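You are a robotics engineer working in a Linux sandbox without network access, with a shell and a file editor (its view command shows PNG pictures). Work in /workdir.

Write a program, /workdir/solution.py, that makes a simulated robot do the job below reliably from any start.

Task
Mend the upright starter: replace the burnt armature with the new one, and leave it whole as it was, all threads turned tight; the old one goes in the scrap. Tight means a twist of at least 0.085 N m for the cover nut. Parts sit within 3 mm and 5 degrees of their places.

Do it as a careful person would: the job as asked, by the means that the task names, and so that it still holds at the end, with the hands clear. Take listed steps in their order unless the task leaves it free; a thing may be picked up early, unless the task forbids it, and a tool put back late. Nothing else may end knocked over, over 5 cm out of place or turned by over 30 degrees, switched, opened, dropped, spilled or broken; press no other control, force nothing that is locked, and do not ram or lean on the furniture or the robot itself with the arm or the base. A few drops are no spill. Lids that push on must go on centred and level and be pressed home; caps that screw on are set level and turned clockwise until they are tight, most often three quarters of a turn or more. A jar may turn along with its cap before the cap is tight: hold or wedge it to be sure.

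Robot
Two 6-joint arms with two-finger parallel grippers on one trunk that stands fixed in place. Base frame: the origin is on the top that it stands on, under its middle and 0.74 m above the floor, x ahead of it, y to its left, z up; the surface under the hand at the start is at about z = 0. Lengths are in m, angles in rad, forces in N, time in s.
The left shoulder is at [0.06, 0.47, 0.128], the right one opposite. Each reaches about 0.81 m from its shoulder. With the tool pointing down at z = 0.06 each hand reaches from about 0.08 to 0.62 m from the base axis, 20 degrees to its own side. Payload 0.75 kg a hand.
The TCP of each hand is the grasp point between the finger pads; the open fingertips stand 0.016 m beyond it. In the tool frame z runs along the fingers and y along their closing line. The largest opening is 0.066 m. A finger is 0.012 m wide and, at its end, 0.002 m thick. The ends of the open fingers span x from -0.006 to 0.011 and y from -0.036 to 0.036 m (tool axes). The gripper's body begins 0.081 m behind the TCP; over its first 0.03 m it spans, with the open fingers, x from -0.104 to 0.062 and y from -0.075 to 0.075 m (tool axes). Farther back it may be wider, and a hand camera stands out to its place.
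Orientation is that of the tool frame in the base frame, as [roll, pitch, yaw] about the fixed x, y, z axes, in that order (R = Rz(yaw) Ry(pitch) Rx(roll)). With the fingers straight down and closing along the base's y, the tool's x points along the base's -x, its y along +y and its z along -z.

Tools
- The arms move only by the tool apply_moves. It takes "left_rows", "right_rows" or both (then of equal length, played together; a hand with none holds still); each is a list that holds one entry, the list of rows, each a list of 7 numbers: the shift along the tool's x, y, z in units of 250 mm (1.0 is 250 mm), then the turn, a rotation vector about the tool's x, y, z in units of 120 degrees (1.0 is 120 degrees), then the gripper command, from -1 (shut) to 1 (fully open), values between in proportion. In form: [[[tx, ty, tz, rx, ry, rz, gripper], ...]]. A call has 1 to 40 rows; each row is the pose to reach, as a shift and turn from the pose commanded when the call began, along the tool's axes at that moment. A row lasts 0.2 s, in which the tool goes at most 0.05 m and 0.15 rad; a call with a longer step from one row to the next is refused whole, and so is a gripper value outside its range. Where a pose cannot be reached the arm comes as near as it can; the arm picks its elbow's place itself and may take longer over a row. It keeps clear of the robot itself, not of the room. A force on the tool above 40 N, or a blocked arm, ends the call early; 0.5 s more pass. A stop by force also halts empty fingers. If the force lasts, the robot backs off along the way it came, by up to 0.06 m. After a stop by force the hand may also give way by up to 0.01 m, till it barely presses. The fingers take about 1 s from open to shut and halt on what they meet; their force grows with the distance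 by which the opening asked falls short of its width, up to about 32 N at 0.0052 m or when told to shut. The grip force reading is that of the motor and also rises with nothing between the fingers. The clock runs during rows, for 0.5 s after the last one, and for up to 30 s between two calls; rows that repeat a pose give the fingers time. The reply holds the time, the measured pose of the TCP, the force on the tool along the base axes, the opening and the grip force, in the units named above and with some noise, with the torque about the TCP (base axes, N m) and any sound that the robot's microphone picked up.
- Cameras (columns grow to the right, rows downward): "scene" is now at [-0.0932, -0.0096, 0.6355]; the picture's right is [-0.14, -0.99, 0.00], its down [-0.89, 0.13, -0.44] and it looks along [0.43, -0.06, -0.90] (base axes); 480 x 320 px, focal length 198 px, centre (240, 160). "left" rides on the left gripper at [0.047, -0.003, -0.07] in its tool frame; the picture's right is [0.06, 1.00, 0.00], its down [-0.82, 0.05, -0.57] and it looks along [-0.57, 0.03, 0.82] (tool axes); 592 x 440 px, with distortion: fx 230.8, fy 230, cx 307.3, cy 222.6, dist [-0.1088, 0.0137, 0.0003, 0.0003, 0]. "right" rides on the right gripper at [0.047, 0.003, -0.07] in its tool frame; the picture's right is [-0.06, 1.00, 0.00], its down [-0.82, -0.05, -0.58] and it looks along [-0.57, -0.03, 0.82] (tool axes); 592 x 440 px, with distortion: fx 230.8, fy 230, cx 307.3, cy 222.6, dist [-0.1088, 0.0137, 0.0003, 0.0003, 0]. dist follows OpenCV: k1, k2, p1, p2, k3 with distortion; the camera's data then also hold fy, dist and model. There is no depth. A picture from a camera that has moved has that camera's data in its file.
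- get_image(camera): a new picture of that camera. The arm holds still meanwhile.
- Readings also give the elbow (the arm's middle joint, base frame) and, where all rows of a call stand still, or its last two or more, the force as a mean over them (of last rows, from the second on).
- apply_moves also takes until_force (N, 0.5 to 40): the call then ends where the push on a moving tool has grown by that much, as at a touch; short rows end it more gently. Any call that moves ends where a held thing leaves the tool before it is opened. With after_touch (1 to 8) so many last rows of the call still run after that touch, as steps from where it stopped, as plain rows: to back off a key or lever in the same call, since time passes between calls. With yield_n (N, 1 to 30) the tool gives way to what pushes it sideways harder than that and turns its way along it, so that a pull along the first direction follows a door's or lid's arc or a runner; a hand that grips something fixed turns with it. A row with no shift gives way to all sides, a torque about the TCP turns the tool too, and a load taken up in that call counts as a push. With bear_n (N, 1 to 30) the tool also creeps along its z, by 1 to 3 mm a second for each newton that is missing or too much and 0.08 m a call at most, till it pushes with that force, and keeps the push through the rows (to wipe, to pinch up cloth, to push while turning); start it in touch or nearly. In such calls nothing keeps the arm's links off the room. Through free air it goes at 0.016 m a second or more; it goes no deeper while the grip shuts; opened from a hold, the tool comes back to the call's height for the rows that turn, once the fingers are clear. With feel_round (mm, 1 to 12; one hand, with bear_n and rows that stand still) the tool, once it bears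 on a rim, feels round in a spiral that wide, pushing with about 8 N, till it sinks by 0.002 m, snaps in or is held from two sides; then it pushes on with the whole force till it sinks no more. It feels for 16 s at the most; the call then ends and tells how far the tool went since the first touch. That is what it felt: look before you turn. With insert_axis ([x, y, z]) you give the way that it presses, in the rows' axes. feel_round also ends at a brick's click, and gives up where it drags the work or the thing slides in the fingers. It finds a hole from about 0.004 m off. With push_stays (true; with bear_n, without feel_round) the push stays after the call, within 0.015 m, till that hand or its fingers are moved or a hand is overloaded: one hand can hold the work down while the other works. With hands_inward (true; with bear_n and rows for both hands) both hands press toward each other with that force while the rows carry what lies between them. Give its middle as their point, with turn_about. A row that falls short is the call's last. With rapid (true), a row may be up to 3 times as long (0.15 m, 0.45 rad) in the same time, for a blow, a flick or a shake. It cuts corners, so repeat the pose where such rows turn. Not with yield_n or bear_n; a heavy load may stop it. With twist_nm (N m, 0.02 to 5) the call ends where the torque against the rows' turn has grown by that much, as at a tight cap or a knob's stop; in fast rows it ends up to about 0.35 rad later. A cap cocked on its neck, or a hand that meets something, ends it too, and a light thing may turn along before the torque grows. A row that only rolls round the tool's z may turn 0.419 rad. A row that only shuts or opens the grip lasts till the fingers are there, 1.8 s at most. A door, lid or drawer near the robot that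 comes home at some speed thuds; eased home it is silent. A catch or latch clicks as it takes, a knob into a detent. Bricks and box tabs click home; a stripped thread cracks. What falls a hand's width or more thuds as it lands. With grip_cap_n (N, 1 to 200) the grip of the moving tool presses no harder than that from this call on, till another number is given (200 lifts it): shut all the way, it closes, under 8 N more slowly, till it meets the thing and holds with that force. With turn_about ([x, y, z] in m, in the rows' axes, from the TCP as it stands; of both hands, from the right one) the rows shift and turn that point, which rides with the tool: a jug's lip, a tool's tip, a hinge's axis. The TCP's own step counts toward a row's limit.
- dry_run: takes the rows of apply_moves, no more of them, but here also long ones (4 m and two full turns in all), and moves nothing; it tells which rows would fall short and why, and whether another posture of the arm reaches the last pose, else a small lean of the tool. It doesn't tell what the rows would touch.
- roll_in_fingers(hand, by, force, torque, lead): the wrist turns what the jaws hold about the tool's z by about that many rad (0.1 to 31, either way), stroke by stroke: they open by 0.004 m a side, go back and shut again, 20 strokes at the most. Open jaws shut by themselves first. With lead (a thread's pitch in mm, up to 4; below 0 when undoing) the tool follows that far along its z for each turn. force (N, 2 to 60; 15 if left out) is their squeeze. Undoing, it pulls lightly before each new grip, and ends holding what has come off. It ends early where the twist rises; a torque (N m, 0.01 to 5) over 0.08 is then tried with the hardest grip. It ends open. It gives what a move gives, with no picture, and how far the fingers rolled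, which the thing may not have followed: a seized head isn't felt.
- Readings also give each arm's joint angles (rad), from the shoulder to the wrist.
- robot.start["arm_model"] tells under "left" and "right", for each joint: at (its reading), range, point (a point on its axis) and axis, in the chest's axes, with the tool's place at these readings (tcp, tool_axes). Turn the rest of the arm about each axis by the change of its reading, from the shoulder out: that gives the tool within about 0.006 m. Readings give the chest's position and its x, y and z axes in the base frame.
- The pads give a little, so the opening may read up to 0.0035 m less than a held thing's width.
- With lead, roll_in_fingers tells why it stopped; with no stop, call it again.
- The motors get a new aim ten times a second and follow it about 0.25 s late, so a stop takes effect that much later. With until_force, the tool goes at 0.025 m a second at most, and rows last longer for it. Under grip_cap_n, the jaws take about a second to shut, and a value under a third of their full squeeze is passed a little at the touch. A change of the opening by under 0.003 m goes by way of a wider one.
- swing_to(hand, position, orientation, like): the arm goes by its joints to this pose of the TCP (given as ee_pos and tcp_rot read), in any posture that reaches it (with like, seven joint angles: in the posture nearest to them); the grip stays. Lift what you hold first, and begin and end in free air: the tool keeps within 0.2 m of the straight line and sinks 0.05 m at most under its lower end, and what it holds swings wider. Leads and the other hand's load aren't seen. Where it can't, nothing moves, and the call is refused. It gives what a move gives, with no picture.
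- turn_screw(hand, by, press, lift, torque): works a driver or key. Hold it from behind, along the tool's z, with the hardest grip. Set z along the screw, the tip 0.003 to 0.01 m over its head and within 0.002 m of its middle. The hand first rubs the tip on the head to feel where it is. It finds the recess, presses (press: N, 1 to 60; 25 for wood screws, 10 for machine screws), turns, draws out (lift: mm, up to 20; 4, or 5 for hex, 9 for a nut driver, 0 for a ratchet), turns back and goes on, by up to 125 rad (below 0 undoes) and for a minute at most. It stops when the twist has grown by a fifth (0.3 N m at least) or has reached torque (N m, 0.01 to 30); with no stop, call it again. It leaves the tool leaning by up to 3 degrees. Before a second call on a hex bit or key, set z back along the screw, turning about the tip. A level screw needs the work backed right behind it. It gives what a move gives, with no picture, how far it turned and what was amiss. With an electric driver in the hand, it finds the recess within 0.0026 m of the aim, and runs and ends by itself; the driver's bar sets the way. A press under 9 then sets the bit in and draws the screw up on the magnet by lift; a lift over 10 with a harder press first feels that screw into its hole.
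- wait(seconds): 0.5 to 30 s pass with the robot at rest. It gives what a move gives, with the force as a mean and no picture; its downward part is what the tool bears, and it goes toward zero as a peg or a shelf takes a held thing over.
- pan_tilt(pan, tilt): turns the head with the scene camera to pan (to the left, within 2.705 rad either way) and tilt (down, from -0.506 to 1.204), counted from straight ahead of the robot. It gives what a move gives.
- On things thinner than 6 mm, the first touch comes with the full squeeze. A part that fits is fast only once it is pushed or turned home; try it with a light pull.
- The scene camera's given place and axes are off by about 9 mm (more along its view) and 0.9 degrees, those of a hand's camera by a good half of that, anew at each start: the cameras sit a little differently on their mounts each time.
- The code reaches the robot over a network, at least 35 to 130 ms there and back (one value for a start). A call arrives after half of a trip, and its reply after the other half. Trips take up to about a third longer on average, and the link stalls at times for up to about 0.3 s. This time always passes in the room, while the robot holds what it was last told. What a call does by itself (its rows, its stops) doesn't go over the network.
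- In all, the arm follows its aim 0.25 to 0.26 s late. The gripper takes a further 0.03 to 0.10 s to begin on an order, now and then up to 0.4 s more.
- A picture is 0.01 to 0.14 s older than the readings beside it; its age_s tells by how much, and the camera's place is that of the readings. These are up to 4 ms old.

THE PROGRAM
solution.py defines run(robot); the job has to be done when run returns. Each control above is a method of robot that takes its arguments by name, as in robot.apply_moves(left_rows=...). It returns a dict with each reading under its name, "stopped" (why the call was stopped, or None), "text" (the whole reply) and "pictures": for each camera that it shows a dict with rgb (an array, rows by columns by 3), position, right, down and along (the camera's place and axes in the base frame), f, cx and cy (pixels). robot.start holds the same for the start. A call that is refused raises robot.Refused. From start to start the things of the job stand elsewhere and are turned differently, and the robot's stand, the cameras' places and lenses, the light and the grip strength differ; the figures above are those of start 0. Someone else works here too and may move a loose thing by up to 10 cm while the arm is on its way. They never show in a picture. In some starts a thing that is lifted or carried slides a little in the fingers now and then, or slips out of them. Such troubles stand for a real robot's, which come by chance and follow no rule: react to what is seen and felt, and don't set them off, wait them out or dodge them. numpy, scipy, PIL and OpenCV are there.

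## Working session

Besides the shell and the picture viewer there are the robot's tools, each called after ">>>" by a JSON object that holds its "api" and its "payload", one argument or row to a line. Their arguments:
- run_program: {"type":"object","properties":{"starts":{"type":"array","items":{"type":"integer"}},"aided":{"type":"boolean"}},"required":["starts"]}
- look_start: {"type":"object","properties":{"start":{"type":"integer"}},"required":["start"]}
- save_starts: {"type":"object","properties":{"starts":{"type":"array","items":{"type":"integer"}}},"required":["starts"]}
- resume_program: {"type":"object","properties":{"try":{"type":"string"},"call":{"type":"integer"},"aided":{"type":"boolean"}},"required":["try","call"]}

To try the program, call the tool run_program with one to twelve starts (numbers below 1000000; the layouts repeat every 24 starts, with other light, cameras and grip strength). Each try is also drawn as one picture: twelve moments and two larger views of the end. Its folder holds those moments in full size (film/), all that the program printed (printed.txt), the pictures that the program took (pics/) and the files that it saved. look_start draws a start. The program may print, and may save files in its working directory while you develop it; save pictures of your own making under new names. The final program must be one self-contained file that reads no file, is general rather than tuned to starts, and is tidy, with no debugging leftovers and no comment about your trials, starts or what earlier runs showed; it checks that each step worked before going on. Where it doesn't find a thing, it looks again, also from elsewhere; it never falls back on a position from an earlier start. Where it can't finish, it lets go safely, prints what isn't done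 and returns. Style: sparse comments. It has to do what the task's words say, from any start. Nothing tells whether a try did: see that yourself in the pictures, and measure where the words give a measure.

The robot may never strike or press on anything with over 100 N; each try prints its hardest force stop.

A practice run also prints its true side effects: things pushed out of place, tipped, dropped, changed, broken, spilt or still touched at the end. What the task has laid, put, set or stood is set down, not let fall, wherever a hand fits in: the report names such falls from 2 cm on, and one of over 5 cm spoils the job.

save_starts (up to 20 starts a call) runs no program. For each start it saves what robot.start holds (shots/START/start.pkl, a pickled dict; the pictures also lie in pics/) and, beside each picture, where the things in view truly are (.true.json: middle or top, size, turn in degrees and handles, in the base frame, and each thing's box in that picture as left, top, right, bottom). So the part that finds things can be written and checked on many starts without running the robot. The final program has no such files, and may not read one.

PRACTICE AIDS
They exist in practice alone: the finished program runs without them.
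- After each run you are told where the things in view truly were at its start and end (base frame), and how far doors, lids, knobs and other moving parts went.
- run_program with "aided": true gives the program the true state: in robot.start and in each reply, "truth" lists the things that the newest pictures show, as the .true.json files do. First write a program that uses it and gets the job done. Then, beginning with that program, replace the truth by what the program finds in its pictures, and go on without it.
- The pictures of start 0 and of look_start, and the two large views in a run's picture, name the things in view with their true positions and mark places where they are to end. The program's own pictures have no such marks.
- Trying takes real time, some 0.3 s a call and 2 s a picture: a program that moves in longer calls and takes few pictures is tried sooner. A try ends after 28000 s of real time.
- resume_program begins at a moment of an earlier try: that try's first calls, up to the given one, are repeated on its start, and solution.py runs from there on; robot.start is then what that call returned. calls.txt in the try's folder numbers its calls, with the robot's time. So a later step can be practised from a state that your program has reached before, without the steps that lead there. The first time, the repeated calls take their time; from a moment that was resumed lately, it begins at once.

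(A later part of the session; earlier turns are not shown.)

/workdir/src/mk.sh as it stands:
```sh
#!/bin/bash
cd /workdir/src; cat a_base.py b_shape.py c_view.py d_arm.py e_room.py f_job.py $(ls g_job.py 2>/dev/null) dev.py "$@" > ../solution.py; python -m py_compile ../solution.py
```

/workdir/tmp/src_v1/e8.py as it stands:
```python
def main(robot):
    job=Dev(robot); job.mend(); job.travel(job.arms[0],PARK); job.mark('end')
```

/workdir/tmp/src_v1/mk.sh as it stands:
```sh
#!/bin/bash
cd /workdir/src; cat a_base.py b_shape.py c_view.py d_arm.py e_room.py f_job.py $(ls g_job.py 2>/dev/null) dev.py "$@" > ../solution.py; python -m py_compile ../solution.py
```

```bash
cd /workdir/src; cat f_job.py
```

```text
# ---------------------------------------------------------------- seeing

class Thing:
    def __init__(self, name, shape, rest=UPRIGHT, margin=0.006):
        self.name, self.shape, self.rest, self.margin = name, shape, rest, margin
        self.rests, self.pose = [rest], None

    def foot(self):
        return self.pose @ inv(self.rest)


class Part(Thing):
    """A part of the starter: it meets its guides at the height entry, and is free of the starter at clear."""

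    def __init__(self, name, shape, grips, seat, entry, clear, turns, rest=UPRIGHT, weight=0.0):
        super().__init__(name, shape, rest)
        self.seat, self.entry, self.clear = pose(np.array(seat) * MM), entry * MM, clear * MM
        self.grips, self.turns, self.weight = grips, turns, weight

    def way(self, place, grip, hold):
        """Tool poses from its rest at place till it hangs clear. An armature swings up between the fingers."""
        if not grip.swings(place):
            rise = self.clear - place[2, 3] if place[2, 2] > 0.9 and place[2, 3] > 0.026 else HOVER
            return [raised(place, z) @ inv(hold) for z in np.linspace(0, rise, int(rise / 0.04) + 2)]
        poses = [inclined(place, angle) for angle in np.linspace(0, SWING, 7)]
        tools = [pose(apply(W, PAD) - apply(poses[-1], PAD)) @ poses[-1] @ inv(hold) for W in poses]
        return tools + [raised(tools[-1], 0.015)]

    def alike(self, T):
        """The poses in which it looks as it does at T."""
        return [T @ spin(2 * np.pi * k / self.turns) for k in range(self.turns if T[2, 2] > 0.5 else 1)]


def table_places(xs, ys, pitch):
    return lattice(np.arange(*xs, pitch), np.arange(*ys, pitch), 0)


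class Bench:
    """The robot, and what it knows of the things before it."""

    def __init__(self, robot):
        self.robot, self.belief = robot, Belief()
        self.arms = [Arm(self, side) for side in ("left", "right")]
        self.nuts = [Part("cover nut", NUT, [NUT_GRIP], (k * STUD_X, 0, NUT_Z), STUD_TOP, 166, 12) for k in (-1, 1)]
        self.cover = Part("end cover", COVER, [COVER_GRIP], (0, 0, COVER_Z), STUD_TOP - 20, 165, 2)
        self.plate = Part("brush plate", PLATE, [PLATE_GRIP], (0, 0, PLATE_Z), STUD_TOP, 168, 2, pose(4 * MM * Z))
        self.burnt, self.new = (
            Part(name, shape, [CORE_GRIP, COMMUTATOR_GRIP], (0, 0, ARMATURE_Z), PLATE_Z, 125, 24, LYING, 4.4)
            for name, shape in (("burnt armature", BURNT), ("new armature", NEW)))
        self.block, self.tray = Thing("block", BLOCK), Thing("scrap tray", TRAY, margin=0.004)
        self.leaflet = Thing("leaflet", LEAFLET, margin=0.01)
        self.fitted = [self.burnt, self.plate, self.cover, *self.nuts]
        self.things = [*self.fitted, self.new, self.block, self.tray, self.leaflet]
        self.head_error = np.zeros(3)
        self.bare = None

    def call(self, name, **arguments):
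        reply = getattr(self.robot, name)(**arguments)
        for arm in self.arms:
            arm.read(reply)
        return reply

    def picture(self, camera):
        return Picture(self.robot.get_image(camera=camera)["pictures"][camera])

    def where(self, thing):
        return self.belief.starter() @ thing.seat if thing in self.fitted else thing.pose

    def starter_shape(self):
        return Shape((HOUSING, UPRIGHT), *((part.shape, part.seat) for part in self.fitted))

    def room(self, without=None):
        """All obstacles but this one, which tells how high the table is there."""
        there = [thing for thing in self.things if thing is not without and self.where(thing) is not None]
        floor = without.foot()[2, 3] if without and without.pose is not None else 0
        return Room([(HOUSING, self.belief.starter(), 0.002)] + [
            (thing.shape, self.where(thing), 0.002 if thing in self.fitted else thing.margin) for thing in there],
            min(floor, 0))

    def travel(self, arm, goal):
        """Swing to a pose, or to joint angles, round whatever is in the way. The other arm makes room."""
        for other in self.arms:
            if other is not arm and norm(other.q - PARK) > 0.2:
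                self.move(other, PARK)
        self.move(arm, arm.joints(goal) if goal.ndim == 2 else goal)

    def move(self, arm, goal):
        if norm(goal - arm.q) > 0.003:
            arm.swing(*self.room().route(arm, goal, max(arm.opening, arm.grip), arm.burden())[1:])

    def overview(self, pan=-0.1, tilt=1.03):
        self.call("pan_tilt", pan=pan, tilt=tilt)
        picture = self.picture("scene")
        picture.camera[:3, 3] += self.head_error
        return picture

    def survey(self):
        """Find everything with the head camera, and learn both arms' errors at the starter."""
        for arm in self.arms:
            arm.sync()
            arm.swing(arm.q - 0.15 * np.eye(6)[1], PARK)
        starter = Thing("starter", self.starter_shape())
        sought = {starter: ((0.05, 0.55), (-0.35, 0.35), 0.012), self.new: ((0, 0.6), (-0.5, 0.4), 0.007),
                  self.block: ((0, 0.6), (-0.5, 0.25), 0.01), self.tray: ((0, 0.6), (-0.65, 0.3), 0.012),
                  self.leaflet: ((0.2, 0.7), (-0.3, 0.3), 0.015)}
        scores = dict.fromkeys(sought, 0.25)
        for view in ((-0.1, 1.03), (-0.45, 0.95), (0.25, 1.15)):
            picture = self.overview(*view)
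            self.bare = self.bare or picture
            for thing in [thing for thing in sought if scores[thing] < 0.5]:
                yaws = np.arange(-45, 46, 5) if thing is self.leaflet else np.arange(0, 360, 15)
                score, T, _ = hunt(picture, thing.shape, [thing.rest], table_places(*sought[thing]), 0.003, yaws * DEG)
                if score > scores[thing]:
                    scores[thing], thing.pose = score, flat(T @ inv(thing.rest)) @ thing.rest
            if min(scores.values()) >= 0.5:
                break
        for thing in (starter, self.new, self.tray):
            if thing.pose is None:
                raise Trouble(f"the {thing.name} isn't found")
        self.belief.place_starter(starter.pose, 0.015, 2 * DEG)
        for arm in sorted(self.arms, key=lambda arm: -norm(arm.shoulder - starter.pose[:3, 3])):
            self.calibrate(arm)
        self.head_error = (self.belief.starter() - starter.pose)[:3, 3]
        self.bare.camera[:3, 3] += self.head_error
        for thing in self.things:
            if thing.pose is not None:
                thing.pose = pose(self.head_error) @ thing.pose

    def calibrate(self, arm):
        self.sight_fingers(arm)
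        seen = 0
        for turn, pitch, roll, up in ((0, 0.25, 0, 0.1), (1.3, 0, 0.3, 0.07), (2.6, -0.3, 0, 0.06), (-0.2, 0, -0.3, 0.05),
                                      (-1.3, 0.3, 0, 0.06), (-2.6, 0, 0, 0.05)):
            top, room = apply(self.belief.starter(), STUD_TOP * MM * Z), self.room()
            outward = heading(top - arm.shoulder)
            for lean in np.arange(0, 1, 0.15):
                R = rot(outward * Z) @ rot(-lean * Y) @ rot(turn * Z) @ rot(-pitch * Y) @ rot(roll * X) @ DOWN
                T = pose(top - R[:, 2] * (up + TIP), R)
                if arm.reaches(T, margin=0.06) and room.clearance(arm, arm.joints(T), OPEN) > 0.015:
                    self.travel(arm, T)
                    seen += self.sight(arm, arm.look())
                    break
        if seen < 2:
            raise Trouble(f"the {arm.side} hand's camera doesn't find the starter")

    def learn(self, picture, shape, predict, states, slack, least):
        """Fit a shape where the belief predicts it in the camera's frame, and correct the belief."""
        T, H = self.belief.linearise(predict, states)
        prior = H @ self.belief.P @ H.T + slack
        for widen in (2 * (np.trace(prior[:3, :3]) > 0.002 ** 2), 6):
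            start = seek(picture, shape, T, widen * prior) if widen else None
            found, posterior, share = refine(picture, shape, T, prior, start)
            self.report("learn", share, gap(T, found), prior)
            if share > least:
                self.belief.learn(H, prior, gap(T, found), posterior)
                return True
        return False

    def sight_fingers(self, arm):
        return self.learn(self.picture(arm.side), finger_shape(arm.opening), lambda: inv(arm.mount()),
                          arm.states[MOUNT], spread(0.3 * MM, 0.2 * DEG), 0.6)

    def sight(self, arm, picture):
        for shift, turn in ((0.15 * MM, 0.07 * DEG), (5 * MM, 3 * DEG)):
            self.belief.doubt_starter(shift, turn)
            if self.learn(picture, self.starter_shape(), lambda: inv(arm.tool() @ arm.mount()) @ self.belief.starter(),
                          [0, 1, 2, *arm.states], spread(0.15 * MM, 0.05 * DEG), 0.42):
                picture.camera = arm.tool() @ arm.mount()
                return True
        return False

    def obscure(self, picture, *shapes):
        """Let these shapes of the starter hide what is behind them."""
        picture.blockers = Shape(*((shape, inv(picture.camera) @ self.belief.starter()) for shape in shapes))

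    def spot(self, picture, thing):
        """Fit a loose thing near its known place."""
        middle = thing.foot()[:3, 3]
        doubt = pivoted(spread([0.008, 0.008, 0.002], [0.4 * DEG, 0.4 * DEG, 5 * DEG]), thing.pose[:3, 3] - middle)
        found, share = match(picture, thing.shape, thing.pose, doubt)
        likeness = picture.likeness(thing.shape, inv(picture.camera) @ found)
        self.report("spot " + thing.name, share, gap(thing.pose, found), doubt, likeness)
        if share > 0.4 and likeness >= 0:
            thing.pose = found
            return True
        return False

    def sight_held(self, arm, picture, guided):
        """Fit the held part in the tool. On its guides it can't have turned far."""
        tool, pad, shape = arm.tool(), np.array([0.0034, 0, TIP - 0.005]), arm.held.shape
        self.obscure(picture, self.starter_shape())
        best = (0.35, None)
        for slide, pivot in [(0.002, 3 * DEG)] + [(0.006, 15 * DEG)] * (not guided):
            doubt = pivoted(spread([slide, 0.4 * MM, slide], [1 * DEG, pivot, 1.5 * DEG]), arm.hold[:3, 3] - pad)
            found, share = match(picture, shape, tool @ arm.hold, turned(doubt, tool[:3, :3]))
            self.report("held " + arm.held.name, share, gap(arm.hold, inv(tool) @ found), doubt)
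            if share > best[0]:
                best = (share + 0.05, inv(tool) @ found)
            if share > 0.55:
                break
        if best[1] is None:
            raise Trouble(f"the {arm.held.name} isn't seen in the hand")
        arm.hold = best[1]
        picture.blockers = Shape((shape, inv(arm.mount()) @ arm.hold))
```

```bash
cd /workdir/src; cat g_job.py
```

```text
# ---------------------------------------------------------------- handling

LIGHT_GRIP = 10
LOOKOUTS = lattice([0.12, 0.28, 0.44], [-0.33, -0.11, 0.11, 0.33], 0)
PROBES = np.array([(0, 0), (0, 0), (1, 0), (-1, 0), (0, 1), (0, -1), (1.4, 1.4), (-1.4, -1.4), (1.4, -1.4), (-1.4, 1.4)])


class Hands(Bench):
    """Finding, taking and placing parts."""

    def holder(self, part):
        return next((arm for arm in self.arms if arm.held is part), None)

    def seats(self, part):
        return part.alike(self.belief.starter() @ part.seat)

    def free_places(self, part):
        """Poses on bare table, away from all things."""
        xs, ys = np.arange(-0.05, 0.6, 0.005), np.arange(-0.5, 0.4, 0.005)
        grid = lattice(xs, ys, 0)
        seen = apply(inv(self.bare.camera), grid)
        bare = (self.bare.sample(self.bare.plain(), seen) > 0.5) & self.bare.shows(seen)
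        bare = cv2.medianBlur(np.uint8(bare).reshape(len(ys), len(xs)), 3)
        free = 0.005 * cv2.distanceTransform(np.pad(bare, 1), cv2.DIST_L2, 5)[1:-1, 1:-1].ravel() + 0.005
        coarse = (grid[:, 0] > 0.03) & (abs(grid[:, 1]) < 0.3) & (np.round(grid[:, :2] / 0.005) % 4 == 0).all(1)
        grid, free = grid[coarse], free[coarse]
        things = [(HOUSING, self.belief.starter())] + [
            (thing.shape, thing.pose) for thing in self.things if thing.pose is not None and thing is not part]
        for shape, T in things:
            free = np.minimum(free, norm(grid[:, None, :2] - apply(T, shape.points())[:, :2]).min(1))
        need = min(0.05 if part in self.nuts else 0.075 if part.weight else 0.065, np.sort(free)[-40])
        return [pose(p) @ spin(a) @ part.rests[0] for p in grid[free >= need] for a in np.arange(12) * 30 * DEG]

    def ways(self, part, sources, targets, eases=(1, 0.4, 0)):
        """Arms, grips and holds that take a part from one of the sources to one of the targets, best first."""
        room = self.room(part)
        arms = sorted(self.arms, key=lambda arm: norm(arm.shoulder - self.where(part)[:3, 3]))
        for ease in eases:
            for grip in part.grips:
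                for hold, arm in product(grip.holds, arms):
                    fits = lambda place: room.admits(arm, part.way(place, grip, hold), grip.wide, ease)
                    some = lambda places: filter(fits, places[::len(places) // 150 * 2 + 1])
                    if next(some(sources), None) is not None and next(some(targets), None) is not None:
                        yield from ((arm, grip, hold, source) for source in some(sources))

    def plan(self, part, targets):
        here = self.where(part)
        outward = here[:3, 3] - min((arm.shoulder for arm in self.arms), key=lambda at: norm(at - here[:3, 3]))
        return next(self.ways(part, sorted(part.alike(here), key=lambda T: -T[:3, 0] @ outward), targets), None)

    def choose(self, arm, places):
        """The place for the held part that takes the least motion."""
        room, way = self.room(), lambda place: arm.held.way(place, arm.style, arm.hold)
        effort = lambda place: norm((arm.joints(way(place)[-1]) - arm.q) * [1, 1, 0.6, 0.4, 0.4, 0.15])
        for ease, place in product((1, 0.4, 0, -0.5), sorted(places, key=effort)):
            if room.admits(arm, way(place), arm.style.wide, ease):
                return place
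        raise Trouble(f"the {arm.held.name} can't be put in place as it is held")

    # Finding

    def find(self, arm, thing):
        picture = arm.look()
        if thing in self.fitted:
            if not self.sight(arm, picture):
                self.find_starter()
        elif not self.spot(picture, thing):
            self.search(thing)

    def find_starter(self):
        for arm in self.arms:
            self.move(arm, PARK)
        x, y = self.belief.starter()[:2, 3]
        places = table_places((x - 0.13, x + 0.13), (y - 0.13, y + 0.13), 0.008)
        score, T, _ = hunt(self.overview(), self.starter_shape(), [UPRIGHT], places, 0.003)
        if score < 0.3:
            raise Trouble("the starter isn't found")
        turn = wrap(heading(T[:3, 0]) - heading(self.belief.starter()[:3, 0]), np.pi)
        self.belief.place_starter(pose(T[:3, 3], self.belief.starter()[:3, :3]) @ spin(turn), 0.006, 2 * DEG)

    def look_over(self, place):
        """A hand camera's picture of the table round this place."""
        room = self.room()
        arms = sorted(self.arms, key=lambda arm: (bool(arm.held), norm(arm.shoulder - place)))
        for lean, height, arm in product((0, 0.3, -0.3, 0.6), (0.17, 0.22, 0.27), arms):
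            R = rot(heading(place - arm.shoulder) * Z) @ rot(-lean * Y) @ DOWN
            T = pose(place - R @ [0.02, 0, height], R)
            if arm.reaches(T, margin=0.06) and room.clearance(arm, arm.joints(T), OPEN, arm.burden()) > 0.02:
                if not arm.held:
                    arm.grip = OPEN
                self.travel(arm, T)
                return arm.look()

    def search(self, thing):
        """Look for a loose thing, first round where it was and then all over the table."""
        last, thing.pose = thing.foot()[:3, 3] * [1, 1, 0], None
        best = (0.38, None, None)
        for place in [last, *sorted(LOOKOUTS, key=lambda place: norm(place - last))]:
            picture = self.look_over(place)
            if picture:
                places = self.grounded(place + table_places((-0.15, 0.15), (-0.15, 0.15), thing.shape.size() / 25 + 0.003), thing)
                found = hunt(picture, thing.shape, thing.rests, places, 0.003)
                self.report("search " + thing.name, found[0], gap(pose(last), found[1]), np.eye(6))
                best = max(best, found, key=lambda option: option[0])
            if best[0] > 0.55:
                break
        if best[1] is None:
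            thing.pose = pose(last) @ thing.rest
            raise Trouble(f"the {thing.name} isn't found")
        thing.rest = best[2]
        foot = best[1] @ inv(thing.rest)
        thing.pose = raised(flat(foot), foot[2, 3]) @ thing.rest

    def grounded(self, places, thing):
        """Places raised onto what is there, without those that other parts take up."""
        for T, half, height in ((self.belief.starter(), (75, 58), 10.5), (self.tray.pose, (76, 51), 4)):
            if T is not None and isinstance(thing, Part):
                places[(abs(apply(inv(T), places)[:, :2]) < np.array(half) * MM).all(1), 2] = height * MM
        for other in self.things:
            if isinstance(other, Part) and other.pose is not None:
                places = places[norm(places - other.foot()[:3, 3] * [1, 1, 0]) > 0.014]
        return places

    # Taking

    def approach(self, part, targets):
        """Bring open fingers round the part."""
        arm = grip = hold = None
        for _ in range(6):
            if not arm or not self.room(part).admits(arm, part.way(self.where(part), grip, hold), grip.wide):
                plan = self.plan(part, targets)
                if plan is None:
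                    raise Trouble(f"no hand can move the {part.name}")
                arm, grip, hold, source = plan
                if part in self.fitted:
                    part.seat = inv(self.belief.starter()) @ source
                else:
                    part.pose = source
            arm.grip, before = grip.wide, self.where(part)
            self.travel(arm, raised(part.way(before, grip, hold)[0], min(HOVER, part.clear - before[2, 3])))
            over = arm.q
            self.find(arm, part)
            if norm(gap(before, self.where(part)) * [1, 1, 1, 0.03, 0.03, 0.03]) < 0.0035 and norm(arm.q - over) < 0.02:
                T = part.way(self.where(part), grip, hold)[0]
                arm.glide(raised(T, 0.01), T, step=0.005)
                arm.settle(T, within=0.7 * MM)
                self.trace(arm, "round " + part.name, T)
                if norm(gap(T, arm.tool())[:3]) < 0.003:
                    return arm, grip, hold
                arm.glide(raised(arm.tool(), HOVER), free=False)
        raise Trouble(f"the fingers don't get round the {part.name}")

    def take(self, part, targets):
        arm, grip, hold = self.approach(part, targets)
        place = self.where(part)
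        arm.fingers(0, LIGHT_GRIP if grip.swings(place) else 200)
        self.possess(arm, part, grip, hold)
        path = part.way(place, grip, hold)[1:]
        if grip.swings(place):
            arm.glide(*path[:-1], step=0.005, free=False)
            arm.fingers(0)
            path = path[-1:]
        arm.glide(*path, step=0.005, free=False)
        self.trace(arm, "lifted", path[-1])
        self.watch(arm)

    def possess(self, arm, part, grip, hold):
        self.trace(arm, "pinched")
        if not grip.holding(arm.opening):
            raise Trouble(f"the fingers miss the {part.name}")
        arm.held, arm.style, arm.hold, arm.load, part.pose = part, grip, hold, part.weight, None
        if part in self.fitted:
            self.fitted.remove(part)

    def watch(self, arm, guided=False):
        """See how the held part sits in the fingers."""
        if not arm.style.holding(arm.opening):
            raise Trouble(f"the {arm.held.name} has slipped")
        picture = arm.look()
        self.sight_held(arm, picture, guided)
        return picture

    # Placing

    def carry(self, arm, places, above=0.0):
        """Bring the held part over one of these places. Gives that place and a picture from there."""
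        for _ in range(4):
            place, hold = self.choose(arm, places), arm.hold
            self.travel(arm, raised(arm.held.way(place, arm.style, hold)[-1], above))
            picture = self.watch(arm)
            if norm(gap(hold, arm.hold)[3:]) < 4 * DEG:
                return place, picture
        raise Trouble(f"the {arm.held.name} doesn't keep still in the fingers")

    def put_down(self, arm, place):
        part = arm.held
        path = part.way(place, arm.style, arm.hold)[::-1]
        arm.glide(*path[:-1], raised(path[-1], 0.007), step=0.006, free=False)
        arm.hold = inv(path[-1]) @ place
        arm.lower(0.017, step=0.003, lag=0.003 if arm.style.swings(place) else 0.005)
        self.release(arm)
        part.rest = part.rests[0]
        part.pose = raised(flat(part.foot()), min(part.foot()[2, 3], 0.008)) @ part.rest
        self.find(arm, part)

    def release(self, arm):
        part, arm.load = arm.held, 0.0
        arm.relax()
        part.pose = arm.tool() @ arm.hold
        arm.fingers(arm.style.wide)
        arm.held = None
        arm.glide(raised(arm.tool(), min(HOVER, part.clear - part.pose[2, 3])), step=0.006)

    def insert(self, arm):
        """Lower the held part onto its seat, feeling round where it is stopped on the way."""
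        part = arm.held
        place, picture = self.carry(arm, self.seats(part))
        part.seat = inv(self.belief.starter()) @ place
        if not self.sight(arm, picture):
            self.find_starter()
            raise Trouble("the starter isn't where it was")
        rise = top = part.entry - part.seat[2, 3] + 0.003
        for probe in PROBES * (2 * MM if part.weight else 0.8 * MM):
            aim = lambda: pose(np.r_[probe, rise]) @ self.belief.starter() @ part.seat @ inv(arm.hold)
            arm.glide(aim(), step=0.005)
            self.sight(arm, self.watch(arm, guided=rise < top))
            arm.settle(aim(), point=arm.hold[:3, 3])
            self.trace(arm, "aimed", aim())
            arm.lower(rise + 0.008, step=0.0045)
            self.watch(arm, guided=True)
            short = gap(self.belief.starter() @ part.seat, arm.tool() @ arm.hold)
            self.report("short", 0, short, np.eye(6))
            if short[2] < (0.004 if part.weight else 0.002):
                self.release(arm)
                self.fitted.append(part)
                part.pose = None
                return self.check_seated(arm, part)
            rise = min(short[2] + 0.004, top)
        raise Trouble(f"the {part.name} doesn't go home")

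    def check_seated(self, arm, part, picture=None):
        picture = picture or arm.look()
        self.sight(arm, picture)
        self.obscure(picture, HOUSING)
        seat = self.where(part)
        doubt = spread([0.8 * MM, 0.8 * MM, 2.5 * MM], [2 * DEG, 2 * DEG, 1.5 * DEG])
        found, share = match(picture, part.shape, seat, doubt)
        self.report("seated " + part.name, share, gap(seat, found), doubt)

    def recover(self):
        """After trouble: see what the hands still hold, and draw them up."""
        for arm in self.arms:
            if norm(arm.q - PARK) < 0.2 and not arm.held:
                continue
            arm.sync()
            part, rise = arm.held, HOVER
            if part:
                arm.fingers(0)
                at = arm.tool() @ arm.hold
                if arm.opening < 0.6 * arm.style.least:
                    arm.held, arm.load, part.rest = None, 0.0, part.rests[0]
                    part.pose = pose(at[:3, 3] * [1, 1, 0]) @ part.rest
                elif norm(gap(self.belief.starter(), at)[:2]) < 0.05:
                    rise = part.clear - at[2, 3]
            elif arm.grip == 0:
                arm.fingers(min(arm.opening + 0.012, OPEN))
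            if rise > 0 and arm.reaches(raised(arm.tool(), rise)):
                arm.glide(raised(arm.tool(), rise), step=0.005, free=False)
            if part and not arm.held:
                self.search(part)


# ---------------------------------------------------------------- the job

PITCH, THREAD = 0.8 * MM, 5 * MM
FLAT = 60 * DEG
TWISTS = (0.14, 0.12, 0.1)


class Job(Hands):
    def mend(self):
        self.survey()
        first, second = self.nuts
        for step, part in ((self.set_aside, first), (self.set_aside, second), (self.set_aside, self.cover),
                           (self.set_aside, self.plate), (self.scrap, self.burnt), (self.install, self.new),
                           (self.install, self.plate), (self.install, self.cover),
                           (self.run_down, first), (self.run_down, second),
                           (self.tighten, second), (self.tighten, first), (self.tighten, second)):
            self.persist(step, part)

    def persist(self, step, part):
        for attempt in range(6):
            try:
                if attempt:
                    self.recover()
                return step(part)
            except (Trouble, self.robot.Refused) as error:
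                trouble = error
                self.complain(error)
        raise trouble

    def set_aside(self, part, places=None):
        places = places or self.free_places(part)
        if part in self.fitted and part in self.nuts:
            self.unscrew(part, places)
        elif not self.holder(part) and (part in self.fitted or part.weight):
            self.take(part, places)
        if self.holder(part):
            self.put_down(self.holder(part), self.carry(self.holder(part), places)[0])

    def scrap(self, part):
        places = lambda: [raised(flat(self.tray.pose), 4 * MM) @ spin(a * DEG) @ LYING for a in (0, 180, 12, -12, 168, 192)]
        scrapped = lambda: part.pose is not None and (abs(apply(inv(self.tray.pose), part.foot()[:3, 3]))
                                                      < [0.05, 0.038, 0.012]).all()
        if not self.holder(part) and not scrapped():
            self.take(part, places())
        arm = self.holder(part)
        while arm and arm.held:
            place, picture = self.carry(arm, places(), above=0.03)
            before = self.tray.pose
            if not self.spot(picture, self.tray):
                self.search(self.tray)
            elif norm(gap(before, self.tray.pose)[:2]) < 0.008:
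                self.put_down(arm, place)
        if not scrapped():
            raise Trouble("the burnt armature isn't in the scrap tray")

    def install(self, part):
        if part in self.fitted:
            return
        if self.holder(part):
            self.set_aside(part)
        if not self.plan(part, self.seats(part)):
            ways = self.ways(part, self.free_places(part), self.seats(part), eases=(0.5,))
            self.set_aside(part, [way[-1] for way in islice(ways, 60)])
        self.take(part, self.seats(part))
        self.insert(self.holder(part))

    # Nuts

    def grip_nut(self, arm, nut, start):
        """Grip a nut by its flats, with the wrist rolled to about start."""
        hold = NUT_GRIP.holds[0]
        back = FLAT * np.trunc((start - arm.rolled()) / FLAT + 0.1 * np.sign(start))
        for turn in (back, -np.sign(start) * FLAT / 3, -np.sign(start) * FLAT / 3):
            if arm.grip != NUT_GRIP.wide:
                arm.fingers(NUT_GRIP.wide)
            if turn:
                arm.roll(turn)
            T = pose(self.where(nut)[:3, 3]) @ spin(heading((arm.tool() @ hold)[:3, 0])) @ inv(hold)
            arm.settle(T, within=0.8 * MM, height=0.8 * MM, twist=2 * DEG)
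            arm.fingers(0)
            if arm.opening < 0.0108:
                break
        if not NUT_GRIP.holding(arm.opening):
            raise Trouble("the fingers miss the cover nut")

    def turn_nut(self, arm, nut, angle, **options):
        """Turn the gripped nut clockwise. Gives whether the twist rose."""
        start = arm.rolled()
        stopped = arm.roll(angle, **options)
        height = nut.seat[2, 3] - PITCH * (arm.rolled() - start) / (2 * np.pi)
        nut.seat[2, 3] = np.clip(height, NUT_Z * MM, NUT_Z * MM + THREAD)
        self.trace(arm, "turned %.0f" % ((arm.rolled() - start) / DEG))
        return stopped

    def leave_nut(self, arm, nut):
        arm.relax()
        arm.fingers(NUT_GRIP.wide)
        arm.glide(raised(arm.tool(), 0.025))
        self.check_seated(arm, nut)

    def unscrew(self, nut, places):
        """Undo a nut till a light pull lifts it, and take it off."""
        arm, grip, hold = self.approach(nut, places)
        for _ in range(14):
            self.grip_nut(arm, nut, 160 * DEG)
            self.turn_nut(arm, nut, -FLAT * np.trunc((arm.rolled() + 165 * DEG) / FLAT))
            if nut.seat[2, 3] > NUT_Z * MM + THREAD - 1e-5:
                T = raised(arm.tool(), 0.0045)
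                arm.glide(T, step=0.002, free=False, relax=False)
                self.trace(arm, "pulled", T)
                if T[2, 3] - arm.tool()[2, 3] < 0.0022:
                    self.possess(arm, nut, grip, hold)
                    arm.glide(raised(arm.tool(), nut.clear - (arm.tool() @ hold)[2, 3]), step=0.005, free=False)
                    return self.watch(arm)
                arm.relax()
        raise Trouble("the cover nut doesn't come off")

    def run_down(self, nut):
        """Put a nut on and turn it till it almost bears: tightened alone, it would tip the cover."""
        self.install(nut)
        arm, *_ = self.approach(nut, self.seats(nut))
        left = lambda: (nut.seat[2, 3] - NUT_Z * MM - 0.3 * MM) / PITCH * 2 * np.pi
        while left() > 20 * DEG:
            self.grip_nut(arm, nut, -160 * DEG)
            if self.turn_nut(arm, nut, min(left(), 160 * DEG - arm.rolled()), twist_nm=0.06):
                break
        self.leave_nut(arm, nut)

    def tighten(self, nut):
        arm, *_ = self.approach(nut, self.seats(nut))
        for twist in TWISTS:
            for _ in range(8):
                self.grip_nut(arm, nut, -160 * DEG)
                if self.turn_nut(arm, nut, 100 * DEG - arm.rolled(), step=0.08, twist_nm=0.06):
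                    break
            else:
                break
            arm.roll(-3 * DEG)
            arm.relax()
            if self.turn_nut(arm, nut, 50 * DEG, step=0.03, twist_nm=twist):
                nut.seat[2, 3] = NUT_Z * MM
                return self.leave_nut(arm, nut)
        raise Trouble("the cover nut doesn't get tight")
```

```bash
cd /workdir/src; cat dev.py e8.py st.py tl.py util.py moved.py t15.py t19.py; ls /workdir/runs | tail; ls /workdir/runs/013* | head -30; nproc; free -g
```

```text
import pickle, time, base64, zlib
import builtins,re
OUT=[]
def print(*a,loud=False):
    t=re.sub(' +',' ',' '.join(map(str,a))).replace('[ ','[').replace(' ]',']'); OUT.append(t)
    if loud or LOUD or 'TROUBLE' in t or 'heard' in t: builtins.print(t)
LOUD=True
np.set_printoptions(precision=2, suppress=True, linewidth=190)
LOG=[]
GR=[None,NUT_GRIP,COVER_GRIP,PLATE_GRIP,COMMUTATOR_GRIP,CORE_GRIP]
def dots(pic,items,name,s=2):
    im=cv2.resize(pic.rgb,None,fx=s,fy=s,interpolation=cv2.INTER_CUBIC)
    for k,(sh,T) in enumerate(items):
        for u,v in pic.contour(sh,T)[1]: cv2.circle(im,(int(((u+.5)*s-.5)*16),int(((v+.5)*s-.5)*16)),12,[(0,255,0),(255,0,255),(0,255,255),(255,255,0)][k%4],-1,cv2.LINE_AA,4)
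    cv2.imwrite(name,im[::-1,::-1,::-1],[cv2.IMWRITE_JPEG_QUALITY,88])
class Dev(globals().get('Job',Bench)):
    n=0; truth=None
    def __init__(self,robot):
        super().__init__(robot); self.reply=robot.start
    def call(self,name,**k):
        r=super().call(name,**k); self.n+=1; self.reply=r
        LOG.append(('call',self.n,name,k,{a:b for a,b in r.items() if a not in('pictures',)}))
        if r['stopped']: print(self.n,'STOPPED',r['stopped'][:110])
        for l in r['text'].split('\n'):
            if 'heard' in l or 'short' in l: print(self.n,'TEXT',l[:150])
        return r
    def picture(self,cam):
        r=self.robot.get_image(camera=cam); self.n+=1; self.truth=r.get('truth')
        LOG.append(('pic',self.n,cam,{k:v for k,v in r['pictures'][cam].items() if k!='rgb'},r.get('truth'),self.snap()))
        return Picture(r['pictures'][cam])
    def note(self,arm,start,at,way,run,cmd,free):
        LOG.append(('move',self.n,arm.side,start,at,way,run,cmd,arm.q.copy(),free,arm.friction.copy(),arm.load))
    def report(self,tag,share,d,S,*more):
        print(self.n,tag,'%.2f m %.0f'%(share,d@np.linalg.solve(S,d)),d[:3]*1e3,d[3:]/DEG,*['%.2f'%v for v in more])
    def say(self,arm,tag,T=None):
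        r=self.reply; s=arm.side; now=arm.tool()
        e='' if T is None else 'err %s %s'%(gap(T,now)[:3]*1e3,gap(T,now)[3:]/DEG)
        print(self.n,tag,s[0],'t',r['t'],e,'F',r[s+'_ft_force'],'T',r[s+'_torque'],'op',arm.opening,'ff',r[s+'_finger_force'])
    def trace(self,arm,tag,T=None):
        r=self.reply; s=arm.side; now=arm.tool()
        e='' if T is None else 'err %s %s'%(np.round(gap(T,now)[:3]*1e3,1),np.round(gap(T,now)[3:]/DEG,1))
        print(self.n,' ',tag,s[0],'z %.1f'%((now@arm.hold if arm.held else now)[2,3]*1e3),e,'F',r[s+'_ft_force'],'Tz',arm.twist,'op',arm.opening)
    def persist(self,step,part):
        self.mark('%s %d'%(step.__name__,self.things.index(part))); super().persist(step,part)
    def complain(self,e): print(self.n,'TROUBLE',e)
    def tr(self,name): return [(t['centre'],t['yaw'],t['tilt']) for t in self.truth or [] if name in t['name'] and 'centre' in t]
    def snap(self):
        ix=lambda t:None if t is None else self.things.index(t)
        return pickle.loads(pickle.dumps(dict(n=self.n,x=self.belief.x,P=self.belief.P.astype(np.float32) if 0 else self.belief.P,head=self.head_error,fitted=[ix(t) for t in self.fitted],
            things=[{k:v for k,v in vars(t).items() if k in('pose','rest','seat')} for t in self.things],
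            arms=[dict({k:v for k,v in vars(a).items() if k in('friction','doubt','grip','command','hold','load','q','opening')},held=ix(a.held),style=GR.index(a.style)) for a in self.arms])))
    def unsnap(self,s):
        self.n=s['n']; self.belief.x,self.belief.P,self.head_error=s['x'].copy(),s['P'].copy(),s['head']; self.fitted=[self.things[i] for i in s['fitted']]
        for t,v in zip(self.things,s['things']): vars(t).update(v)
        for a,v in zip(self.arms,s['arms']): vars(a).update(v); a.held=None if v['held'] is None else self.things[v['held']]; a.style=GR[v.get('style',0)]
    def mark(self,name,extra=None):
        s=self.snap(); s['extra']=extra; s['bare']=self.bare and zlib.compress(pickle.dumps((np.packbits(self.bare.plain()>0),self.bare.camera,self.bare.f,self.bare.centre))); LOG.append(('mark',self.n,name,s)); print(self.n,'MARK',name,'t',self.reply['t'])
def restore(robot,text):
    s=pickle.loads(zlib.decompress(base64.b64decode(text))); job=Dev(robot); job.unsnap(s); job.extra=s.get('extra')
    if s.get('bare'):
        m,c,f,ce=pickle.loads(zlib.decompress(s['bare'])); b=job.bare=Picture(dict(rgb=np.zeros((320,480,3),np.uint8),f=f[0],cx=ce[0],cy=ce[1],position=c[:3,3],right=c[:3,0],down=c[:3,1],along=c[:3,2])); b.plain=lambda:np.float32(np.unpackbits(m).reshape(320,480))
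    return job
def run(robot):
    try: main(robot)
    finally: pickle.dump(LOG,open('log.pkl','wb')); open('out.txt','w').write('\n'.join(OUT)+'\n')
def main(robot):
    global LOUD; LOUD=False
    job=Dev(robot)
    try: job.mend(); print('DONE',loud=True)
    except Trouble as e: print('FAILED',e,loud=True)
    except Exception:
        import traceback; print('CRASH',traceback.format_exc()[-700:],loud=True); return
    for arm in job.arms: job.move(arm,PARK)
    job.mark('end'); job.overview()
from util import *
import base64,zlib
r,name=sys.argv[1:3]; s=[e for e in log(r) if e[0]=='mark' and e[2]==name][-1][3]
open('/workdir/src/state.py','w').write('STATE="%s"\n'%base64.b64encode(zlib.compress(pickle.dumps(s))).decode()); print('call',s['n'])
from util import *
from solution import *
def rect(pic,T,u,v,o,ur,vr,s=8):
    a=np.arange(ur[0],ur[1],1/s); b=np.arange(vr[1],vr[0],-1/s); P=(np.array(o)+a[None,:,None]*u+b[:,None,None]*v)*MM
    im=cv2.remap(pic.rgb[...,::-1].copy(),pic.project(apply(T,P)).astype(np.float32),None,cv2.INTER_CUBIC); im=(255*(im/255)**.75).astype(np.uint8)
    for x in range(-100,130,10):
        X_=int((x-ur[0])*s); Y_=int((vr[1]-x)*s); cv2.putText(im,str(x),(X_+2,10),0,.35,(0,255,0)); cv2.putText(im,str(x),(0,Y_-2),0,.35,(0,255,0))
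    for x in range(-100,130,5):
        for y in range(-100,170,5): cv2.circle(im,(int((x-ur[0])*s),int((vr[1]-y)*s)),1,(0,255,0),-1)
    return im
class FakeRobot:
    def __init__(s,k=0): s.start=pickle.load(open(f'/workdir/shots/{k%24}/start.pkl','rb'))
def at(run,n):
    """job, arm, picture as they were when picture n was taken"""
    f,e=pics(run)[n]; job=Dev(FakeRobot()); job.unsnap(e[5]); job.picture=lambda c:Picture(data(f,e)); job.truth=e[4]
    if e[2]=='scene':
        p=job.picture(0); p.camera[:3,3]+=job.head_error; return job,None,p
    A=job.arms[e[2]=='right']; return job,A,A.look()
sys.path.insert(0,'/workdir/tools')
from lay2 import things
found=pickle.load(open('/workdir/tmp/found.pkl','rb'))
def layout(k):
    T=things(k); o={}
    for n in ('starter housing','new armature','armature block','scrap tray','starter leaflet'):
        F=found[k,n]; yaw=heading(F[:3,0])
        if n in T:
            y=T[n]['yaw']*DEG+(np.pi/2 if n in('new armature','starter leaflet') else 0); y=yaw+wrap(y-yaw,np.pi); o[n]=pose((*T[n]['centre'][:2],0),rot(y*Z))
            if 'leaf' in n: o[n]=o[n]@pose((-.0965,0,0))
        else: o[n]=pose((*F[:2,3],0),rot(yaw*Z))
    job=Dev(FakeRobot(k)); job.belief.place_starter(o['starter housing'],.001,.01)
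    job.new.pose=o['new armature']@LYING; job.block.pose=o['armature block']; job.tray.pose=o['scrap tray']; job.leaflet.pose=o['starter leaflet']
    return job
import sys,glob,pickle,os,cv2,numpy as np
sys.path.insert(0,'/workdir')
def rundir(r): return sorted(glob.glob(f'/workdir/runs/{r}*'))[0]
def log(r): return pickle.load(open(rundir(r)+'/log.pkl','rb'))
def pics(r):
    P=[e for e in log(r) if e[0]=='pic']; F=[f for f in sorted(glob.glob(rundir(r)+'/pics/*.png'),key=lambda f:int(os.path.basename(f).split('_')[0])) if not os.path.basename(f).startswith('000')]
    F=F[len(F)-len(P):]
    return {e[1]:(f,e) for e,f in zip(P,F)}
def data(f,e): d=dict(e[3]); d['rgb']=cv2.imread(f)[...,::-1].copy(); return d
def tile(ims,cols,fn='/workdir/tmp/a.png'):
    h=max(i.shape[0] for i in ims); w=max(i.shape[1] for i in ims); W=np.zeros(((len(ims)+cols-1)//cols*h,cols*w,3),np.uint8)
    for k,i in enumerate(ims): W[k//cols*h:k//cols*h+i.shape[0],k%cols*w:k%cols*w+i.shape[1]]=i
    cv2.imwrite(fn,W)
def label(im,t):
    im=np.ascontiguousarray(im); cv2.putText(im,str(t),(3,14),0,.5,(0,255,0),1); return im
if __name__=='__main__':
    # util.py run cols scale crop|- n n n ...
    if os.path.exists('/workdir/tmp/a.png'): os.remove('/workdir/tmp/a.png')
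    r,cols,s,c=sys.argv[1:5]; P=pics(r); ims=[]
    for n in (sys.argv[5:] or P):
        f,e=P[int(n)]; im=cv2.imread(f)
        if c!='-': x0,y0,x1,y1=map(int,c.split(',')); im=im[y0:y1,x0:x1]
        im=cv2.resize(im,None,fx=float(s),fy=float(s),interpolation=cv2.INTER_CUBIC if float(s)>1 else cv2.INTER_AREA)
        ims.append(label(im if e[2]=='scene' else im[::-1,::-1],n))
    tile(ims,int(cols))
from util import *
for r in sys.argv[1:]:
  for d in sorted(glob.glob(f'/workdir/runs/{r}*')):
    L=pickle.load(open(d+'/log.pkl','rb')); last={}; mark=''; print(d[-12:])
    for e in L:
        if e[0]=='mark': mark=e[2]
        if e[0]=='pic':
            for t in e[4] or []:
                if t['name'] in('new armature','scrap tray','armature block','starter leaflet','starter housing') and 'centre' in t:
                    c=np.array(t['centre']); k=t['name']
                    if k in last and np.linalg.norm(c-last[k][0])>.0025 and not(k=='new armature' and max(c[2],last[k][0][2])>.025): print('  ',k,last[k][1],'->',e[1],mark,last[k][0],c,last[k][2],t['yaw'])
                    last[k]=(c,e[1],t['yaw'])
from tl import *
import time
for k in range(24):
    job=layout(k); job.fitted=[]; t0=time.time(); p=job.plan(job.new,job.seats(job.new))
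    print(k,p and (p[0].side,GR.index(p[1]),[i for i,h in enumerate(p[1].holds) if h is p[2]]),'%.1f'%(time.time()-t0))
from util import *
for r in ('013_start0','013_start2'):
  for e in log(r):
    if e[0]=='pic' and 180<e[1]<232: print(e[1],e[2],[(t['centre'],t['yaw']) for t in e[4] if t['name'] in('new armature',)])
012_start14
012_start15
012_start2
013_start0
013_start14
013_start2
014_start0
015_start0
016_start0
017_start0
/workdir/runs/013_start0:
calls.txt
film
film.png
log.pkl
pics
printed.txt
solution.py

/workdir/runs/013_start14:
calls.txt
film
film.png
log.pkl
pics
printed.txt
solution.py

/workdir/runs/013_start2:
calls.txt
film
film.png
log.pkl
pics
printed.txt
solution.py
2
               total        used        free      shared  buff/cache   available
Mem:               3           0           3           0           0           3
Swap:              0           0           0
```

```bash
cd /workdir/src; cat t12.py t13.py t14.py t16.py t17.py; ls /workdir/shots; ls /workdir/shots/0 /workdir/shots/0/pics
```

```text
from tl import *
import solution as S
Dev.report=lambda *a:None
views=[]
for st in (0,2,14,15):
    run='012_start%d'%st; P=pics(run); m=[e[1] for e in log(run) if e[0]=='mark'][0]
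    for n in P:
        if n>m:
            job,A,pic=at(run,n)
            if A.held: job.sight_held(A,pic,pivot=8*DEG); W=A.tool()@A.hold
            else: job.spot(pic,job.new); W=job.new.pose
            views.append((run,n,pic,inv(pic.camera)@W,A.held is not None, A.mount()))
pickle.dump(views,open('/workdir/tmp/views.pkl','wb')); print([(v[0][9:],v[1]) for v in views])
ims=[]
for i in (1,2,10,11,19,28):
    run,n,pic,F,held,M=views[i]; e=inv(F)[:3,3]; print(run,n,'eye',e*1e3); e[2]=0; e/=norm(e)
    ims.append(rect(pic,F,Z,np.cross(e,Z),(0,0,0),(-12,128),(-24,24),6))
tile(ims,2)
from tl import *
views=pickle.load(open('/workdir/tmp/views.pkl','rb'))
# features: name -> (kind, r, z0, z1)
F={'p0':['ring',4.6,0.3],'p1':['ring',4.8,12],'ps':['side',4.8,1,12],'ss':['side',4.8,14,32],'c0':['ring',17.6,43],'c1':['ring',17.6,75],'cs':['side',18.2,43,75],
   'm0':['ring',11,84.4],'m1':['ring',9.6,102],'m2':['ring',11,100.6],'ms':['side',11,86,100],'t0':['ring',4,102],'t1':['ring',4,112.7],'t2':['ring',2.8,114],'ts':['side',4,103,112.7]}
def full():
    s=Shape(); s.cylinder(min(F['ps'][1],F['p0'][1])-.1,.5,14,edges=''); s.cylinder(min(F['ss'][1],F['p1'][1])-.1,14,34,edges=''); s.cylinder(12,34,F['c0'][2],r1=17,edges=''); s.cylinder(F['c1'][1],F['c0'][2],F['c1'][2],edges='')
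    s.cylinder(16.8,F['c1'][2],81,r1=16,edges=''); s.cylinder(16,81,F['m0'][2]-.5,r1=12,edges=''); s.cylinder(10.6,F['m0'][2],F['m2'][2],edges=''); s.cylinder(10.6,F['m2'][2],F['m1'][2],r1=9.2,edges=''); s.cylinder(3.8,F['m1'][2],F['t1'][2],edges=''); s.cylinder(3.8,F['t1'][2],114,r1=2.6,edges='')
    return s
def feat(f,sol):
    s=Shape()
    if f[0]=='ring': s.ring(f[1],f[2])
    else: s.cylinder(f[1],f[2],f[3],edges='s',pitch=2.5)
    s.solids=sol; return s
names=list(F); Ts=[v[3].copy() for v in views]
for T in Ts: T[:3,3]*=.982
for it,w in enumerate((1.5,1.5,1.5,1.2,1.2,1.2,1,1,1,.8,.8,.7,.7)):
    sol=full().solids; shapes={k:feat(F[k],sol) for k in names}; n=2*len(names); N=n+6*len(views); H=np.zeros((N,N)); g=np.zeros(N); stat={k:[] for k in names}
    for i,v in enumerate(views):
        pic,T=v[2],Ts[i]; pic.blockers=Shape(); sl=slice(n+6*i,n+6*i+6); H[sl,sl]+=np.linalg.inv(spread(.01,.1))
        for j,k in enumerate(names):
            P,uv,nr=pic.contour(shapes[k],T)
            if not len(P): continue
            J=pic.slopes(P,T[:3,3],nr); loc=apply(inv(T),P)*[1,1,0]; rad=(loc/norm(loc)[:,None])@T[:3,:3].T
            off,st=pic.ridges(uv,nr,np.ceil(2.5*w+1)); p=st*np.exp(-.5*(off/w)**2); tot=p.sum(1)+.25; wt=p.sum(1)/tot/max(w,.9)**2; r=(p*off).sum(1)/np.maximum(p.sum(1),1e-6)
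            A=np.zeros((len(P),N)); A[:,sl]=J; A[:,2*j]=(J[:,:3]*rad).sum(1)*MM; A[:,2*j+1]=J[:,:3]@T[:3,2]*MM*(F[k][0]=='ring')
            H+=A.T@(wt[:,None]*A); g+=A.T@(wt*r); stat[k]+=list((st.clip(0,1)*np.exp(-.5*(off/.6)**2)).max(1))
    for j,k in enumerate(names):
        H[2*j,2*j]+=1e6 if k in('t0','t1','t2','m0','m2','c0','c1','p1') else 1; H[2*j+1,2*j+1]+=1e6 if k in('p0','t2','t1') else .3
    d=np.linalg.solve(H,g)
    for j,k in enumerate(names):
        F[k][1]+=d[2*j]
        if F[k][0]=='ring': F[k][2]+=d[2*j+1]
    for i in range(len(views)): Ts[i]=nudge(Ts[i],d[n+6*i:n+6*i+6])
for k in names: print(k,F[k][0],np.round(F[k][1:],2),len(stat[k]),'%.2f'%np.mean(stat[k]))
for v,T in zip(views,Ts):
    if not v[4]: print(v[0],v[1],'height',apply(v[2].camera@T,[[0,0,z] for z in (0,.06,.114)])[:,2]*1e3)
    elif v[1] in(44,45,48,56): Hh=v[5]@T; print(v[0],v[1],'beta %.1f'%(np.arccos(-Hh[2,2])/DEG),apply(Hh,[0,0,.0975])*1e3,apply(Hh,[0,0,0])[1]*1e3)
ims=[]
for i in (2,8,11,17,26,35):
    v=views[i]; s=Shape(*[(feat(F[k],[]),np.eye(4)) for k in names]); s.solids=full().solids; dots(v[2],[(s,Ts[i])],'/workdir/tmp/s.png',s=2); ims.append(cv2.imread('/workdir/tmp/s.png')[330:880,420:720])
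tile(ims,6)
from tl import *
import time
ims=[]
for st in (0,2,14,15):
    run='012_start%d'%st; m=[e for e in log(run) if e[0]=='mark'][0]; n=[k for k,(f,e) in pics(run).items() if e[2]=='scene'][0]
    job,_,pic=at(run,n); job.unsnap(m[3]); pic.camera[:3,3]+=job.head_error; job.bare=pic
    im=cv2.resize(pic.rgb[...,::-1],None,fx=2,fy=2)
    for part,c in ((job.nuts[0],(0,255,255)),(job.cover,(0,255,0))):
        t0=time.time(); P=job.free_places(part); 
        for T in P[::12]: u,v=pic.project(apply(inv(pic.camera),T[:3,3])); cv2.circle(im,(int(2*u),int(2*v)),2,c,-1)
    for part in (*job.nuts,job.cover,job.plate,job.burnt,job.new):
        t0=time.time(); T=job.seats(part) if part is job.new else [job.tray.pose@pose(4*MM*Z)@spin(a*DEG)@LYING for a in (0,180,12,-12,168,192)] if part is job.burnt else job.free_places(part)
        arm,hold=job.plan(part,T); t1=time.time(); arm.held,arm.hold=part,hold
        if part in job.fitted: job.fitted.remove(part)
        P=job.choose(arm,T); arm.held=None; print(st,part.name,arm.side,[i for i,h in enumerate(part.grip.holds) if h is hold],P[:2,3],'%.1f %.1f'%(t1-t0,time.time()-t1)); part.pose=P
    ims.append(im[60:560,100:900])
tile(ims,2)
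from tl import *
ims=[]
for k in (6,17):
    s=FakeRobot(k).start
    ims.append(cv2.resize(s['pictures']['scene']['rgb'][40:200,180:400,::-1],None,fx=2.7,fy=2.7,interpolation=cv2.INTER_CUBIC))
    ims.append(s['pictures']['right']['rgb'][::-1,::-1,::-1])
tile(ims,2)
from tl import *
ims=[]
for st in (0,2,14,15):
    run='012_start%d'%st; m=[e for e in log(run) if e[0]=='mark'][0]; n=[k for k,(f,e) in pics(run).items() if e[2]=='scene'][0]
    job,_,pic=at(run,n); job.unsnap(m[3]); pic.camera[:3,3]+=job.head_error; job.bare=pic
    xs,ys=np.arange(-0.03,0.6,0.002),np.arange(-0.5,0.5,0.002); grid=lattice(xs,ys,0); seen=apply(inv(pic.camera),grid)
    f=lambda im:cv2.remap(im,pic.project(seen).astype(np.float32).reshape(len(ys),len(xs),2),None,cv2.INTER_LINEAR).swapaxes(0,1)[::-1,::-1]
    im=f(pic.rgb[...,::-1].copy()); t=f(pic.colour('table'))
    gx,gy=(cv2.Sobel(pic.tones,cv2.CV_32F,*d,scale=1/8) for d in ((1,0),(0,1))); e=f(np.hypot(norm(gx),norm(gy))/(pic.tones[...,0]+10))
    o=im.copy(); o[t<-.4]=(255,0,0); o[e>.05]=(0,0,255)
    ims+=[im,o]
tile(ims,2)
0
1
10
11
12
13
14
15
16
17
18
19
2
20
21
22
23
3
4
5
6
7
8
9
/workdir/shots/0:
pics
start.pkl

/workdir/shots/0/pics:
000_left.json
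000_left.png
000_left.true.json
000_right.json
000_right.png
000_right.true.json
000_scene.json
000_scene.png
000_scene.true.json
```

```bash
cd /workdir/src; ./mk.sh e8.py
```

```text
(no output)
```

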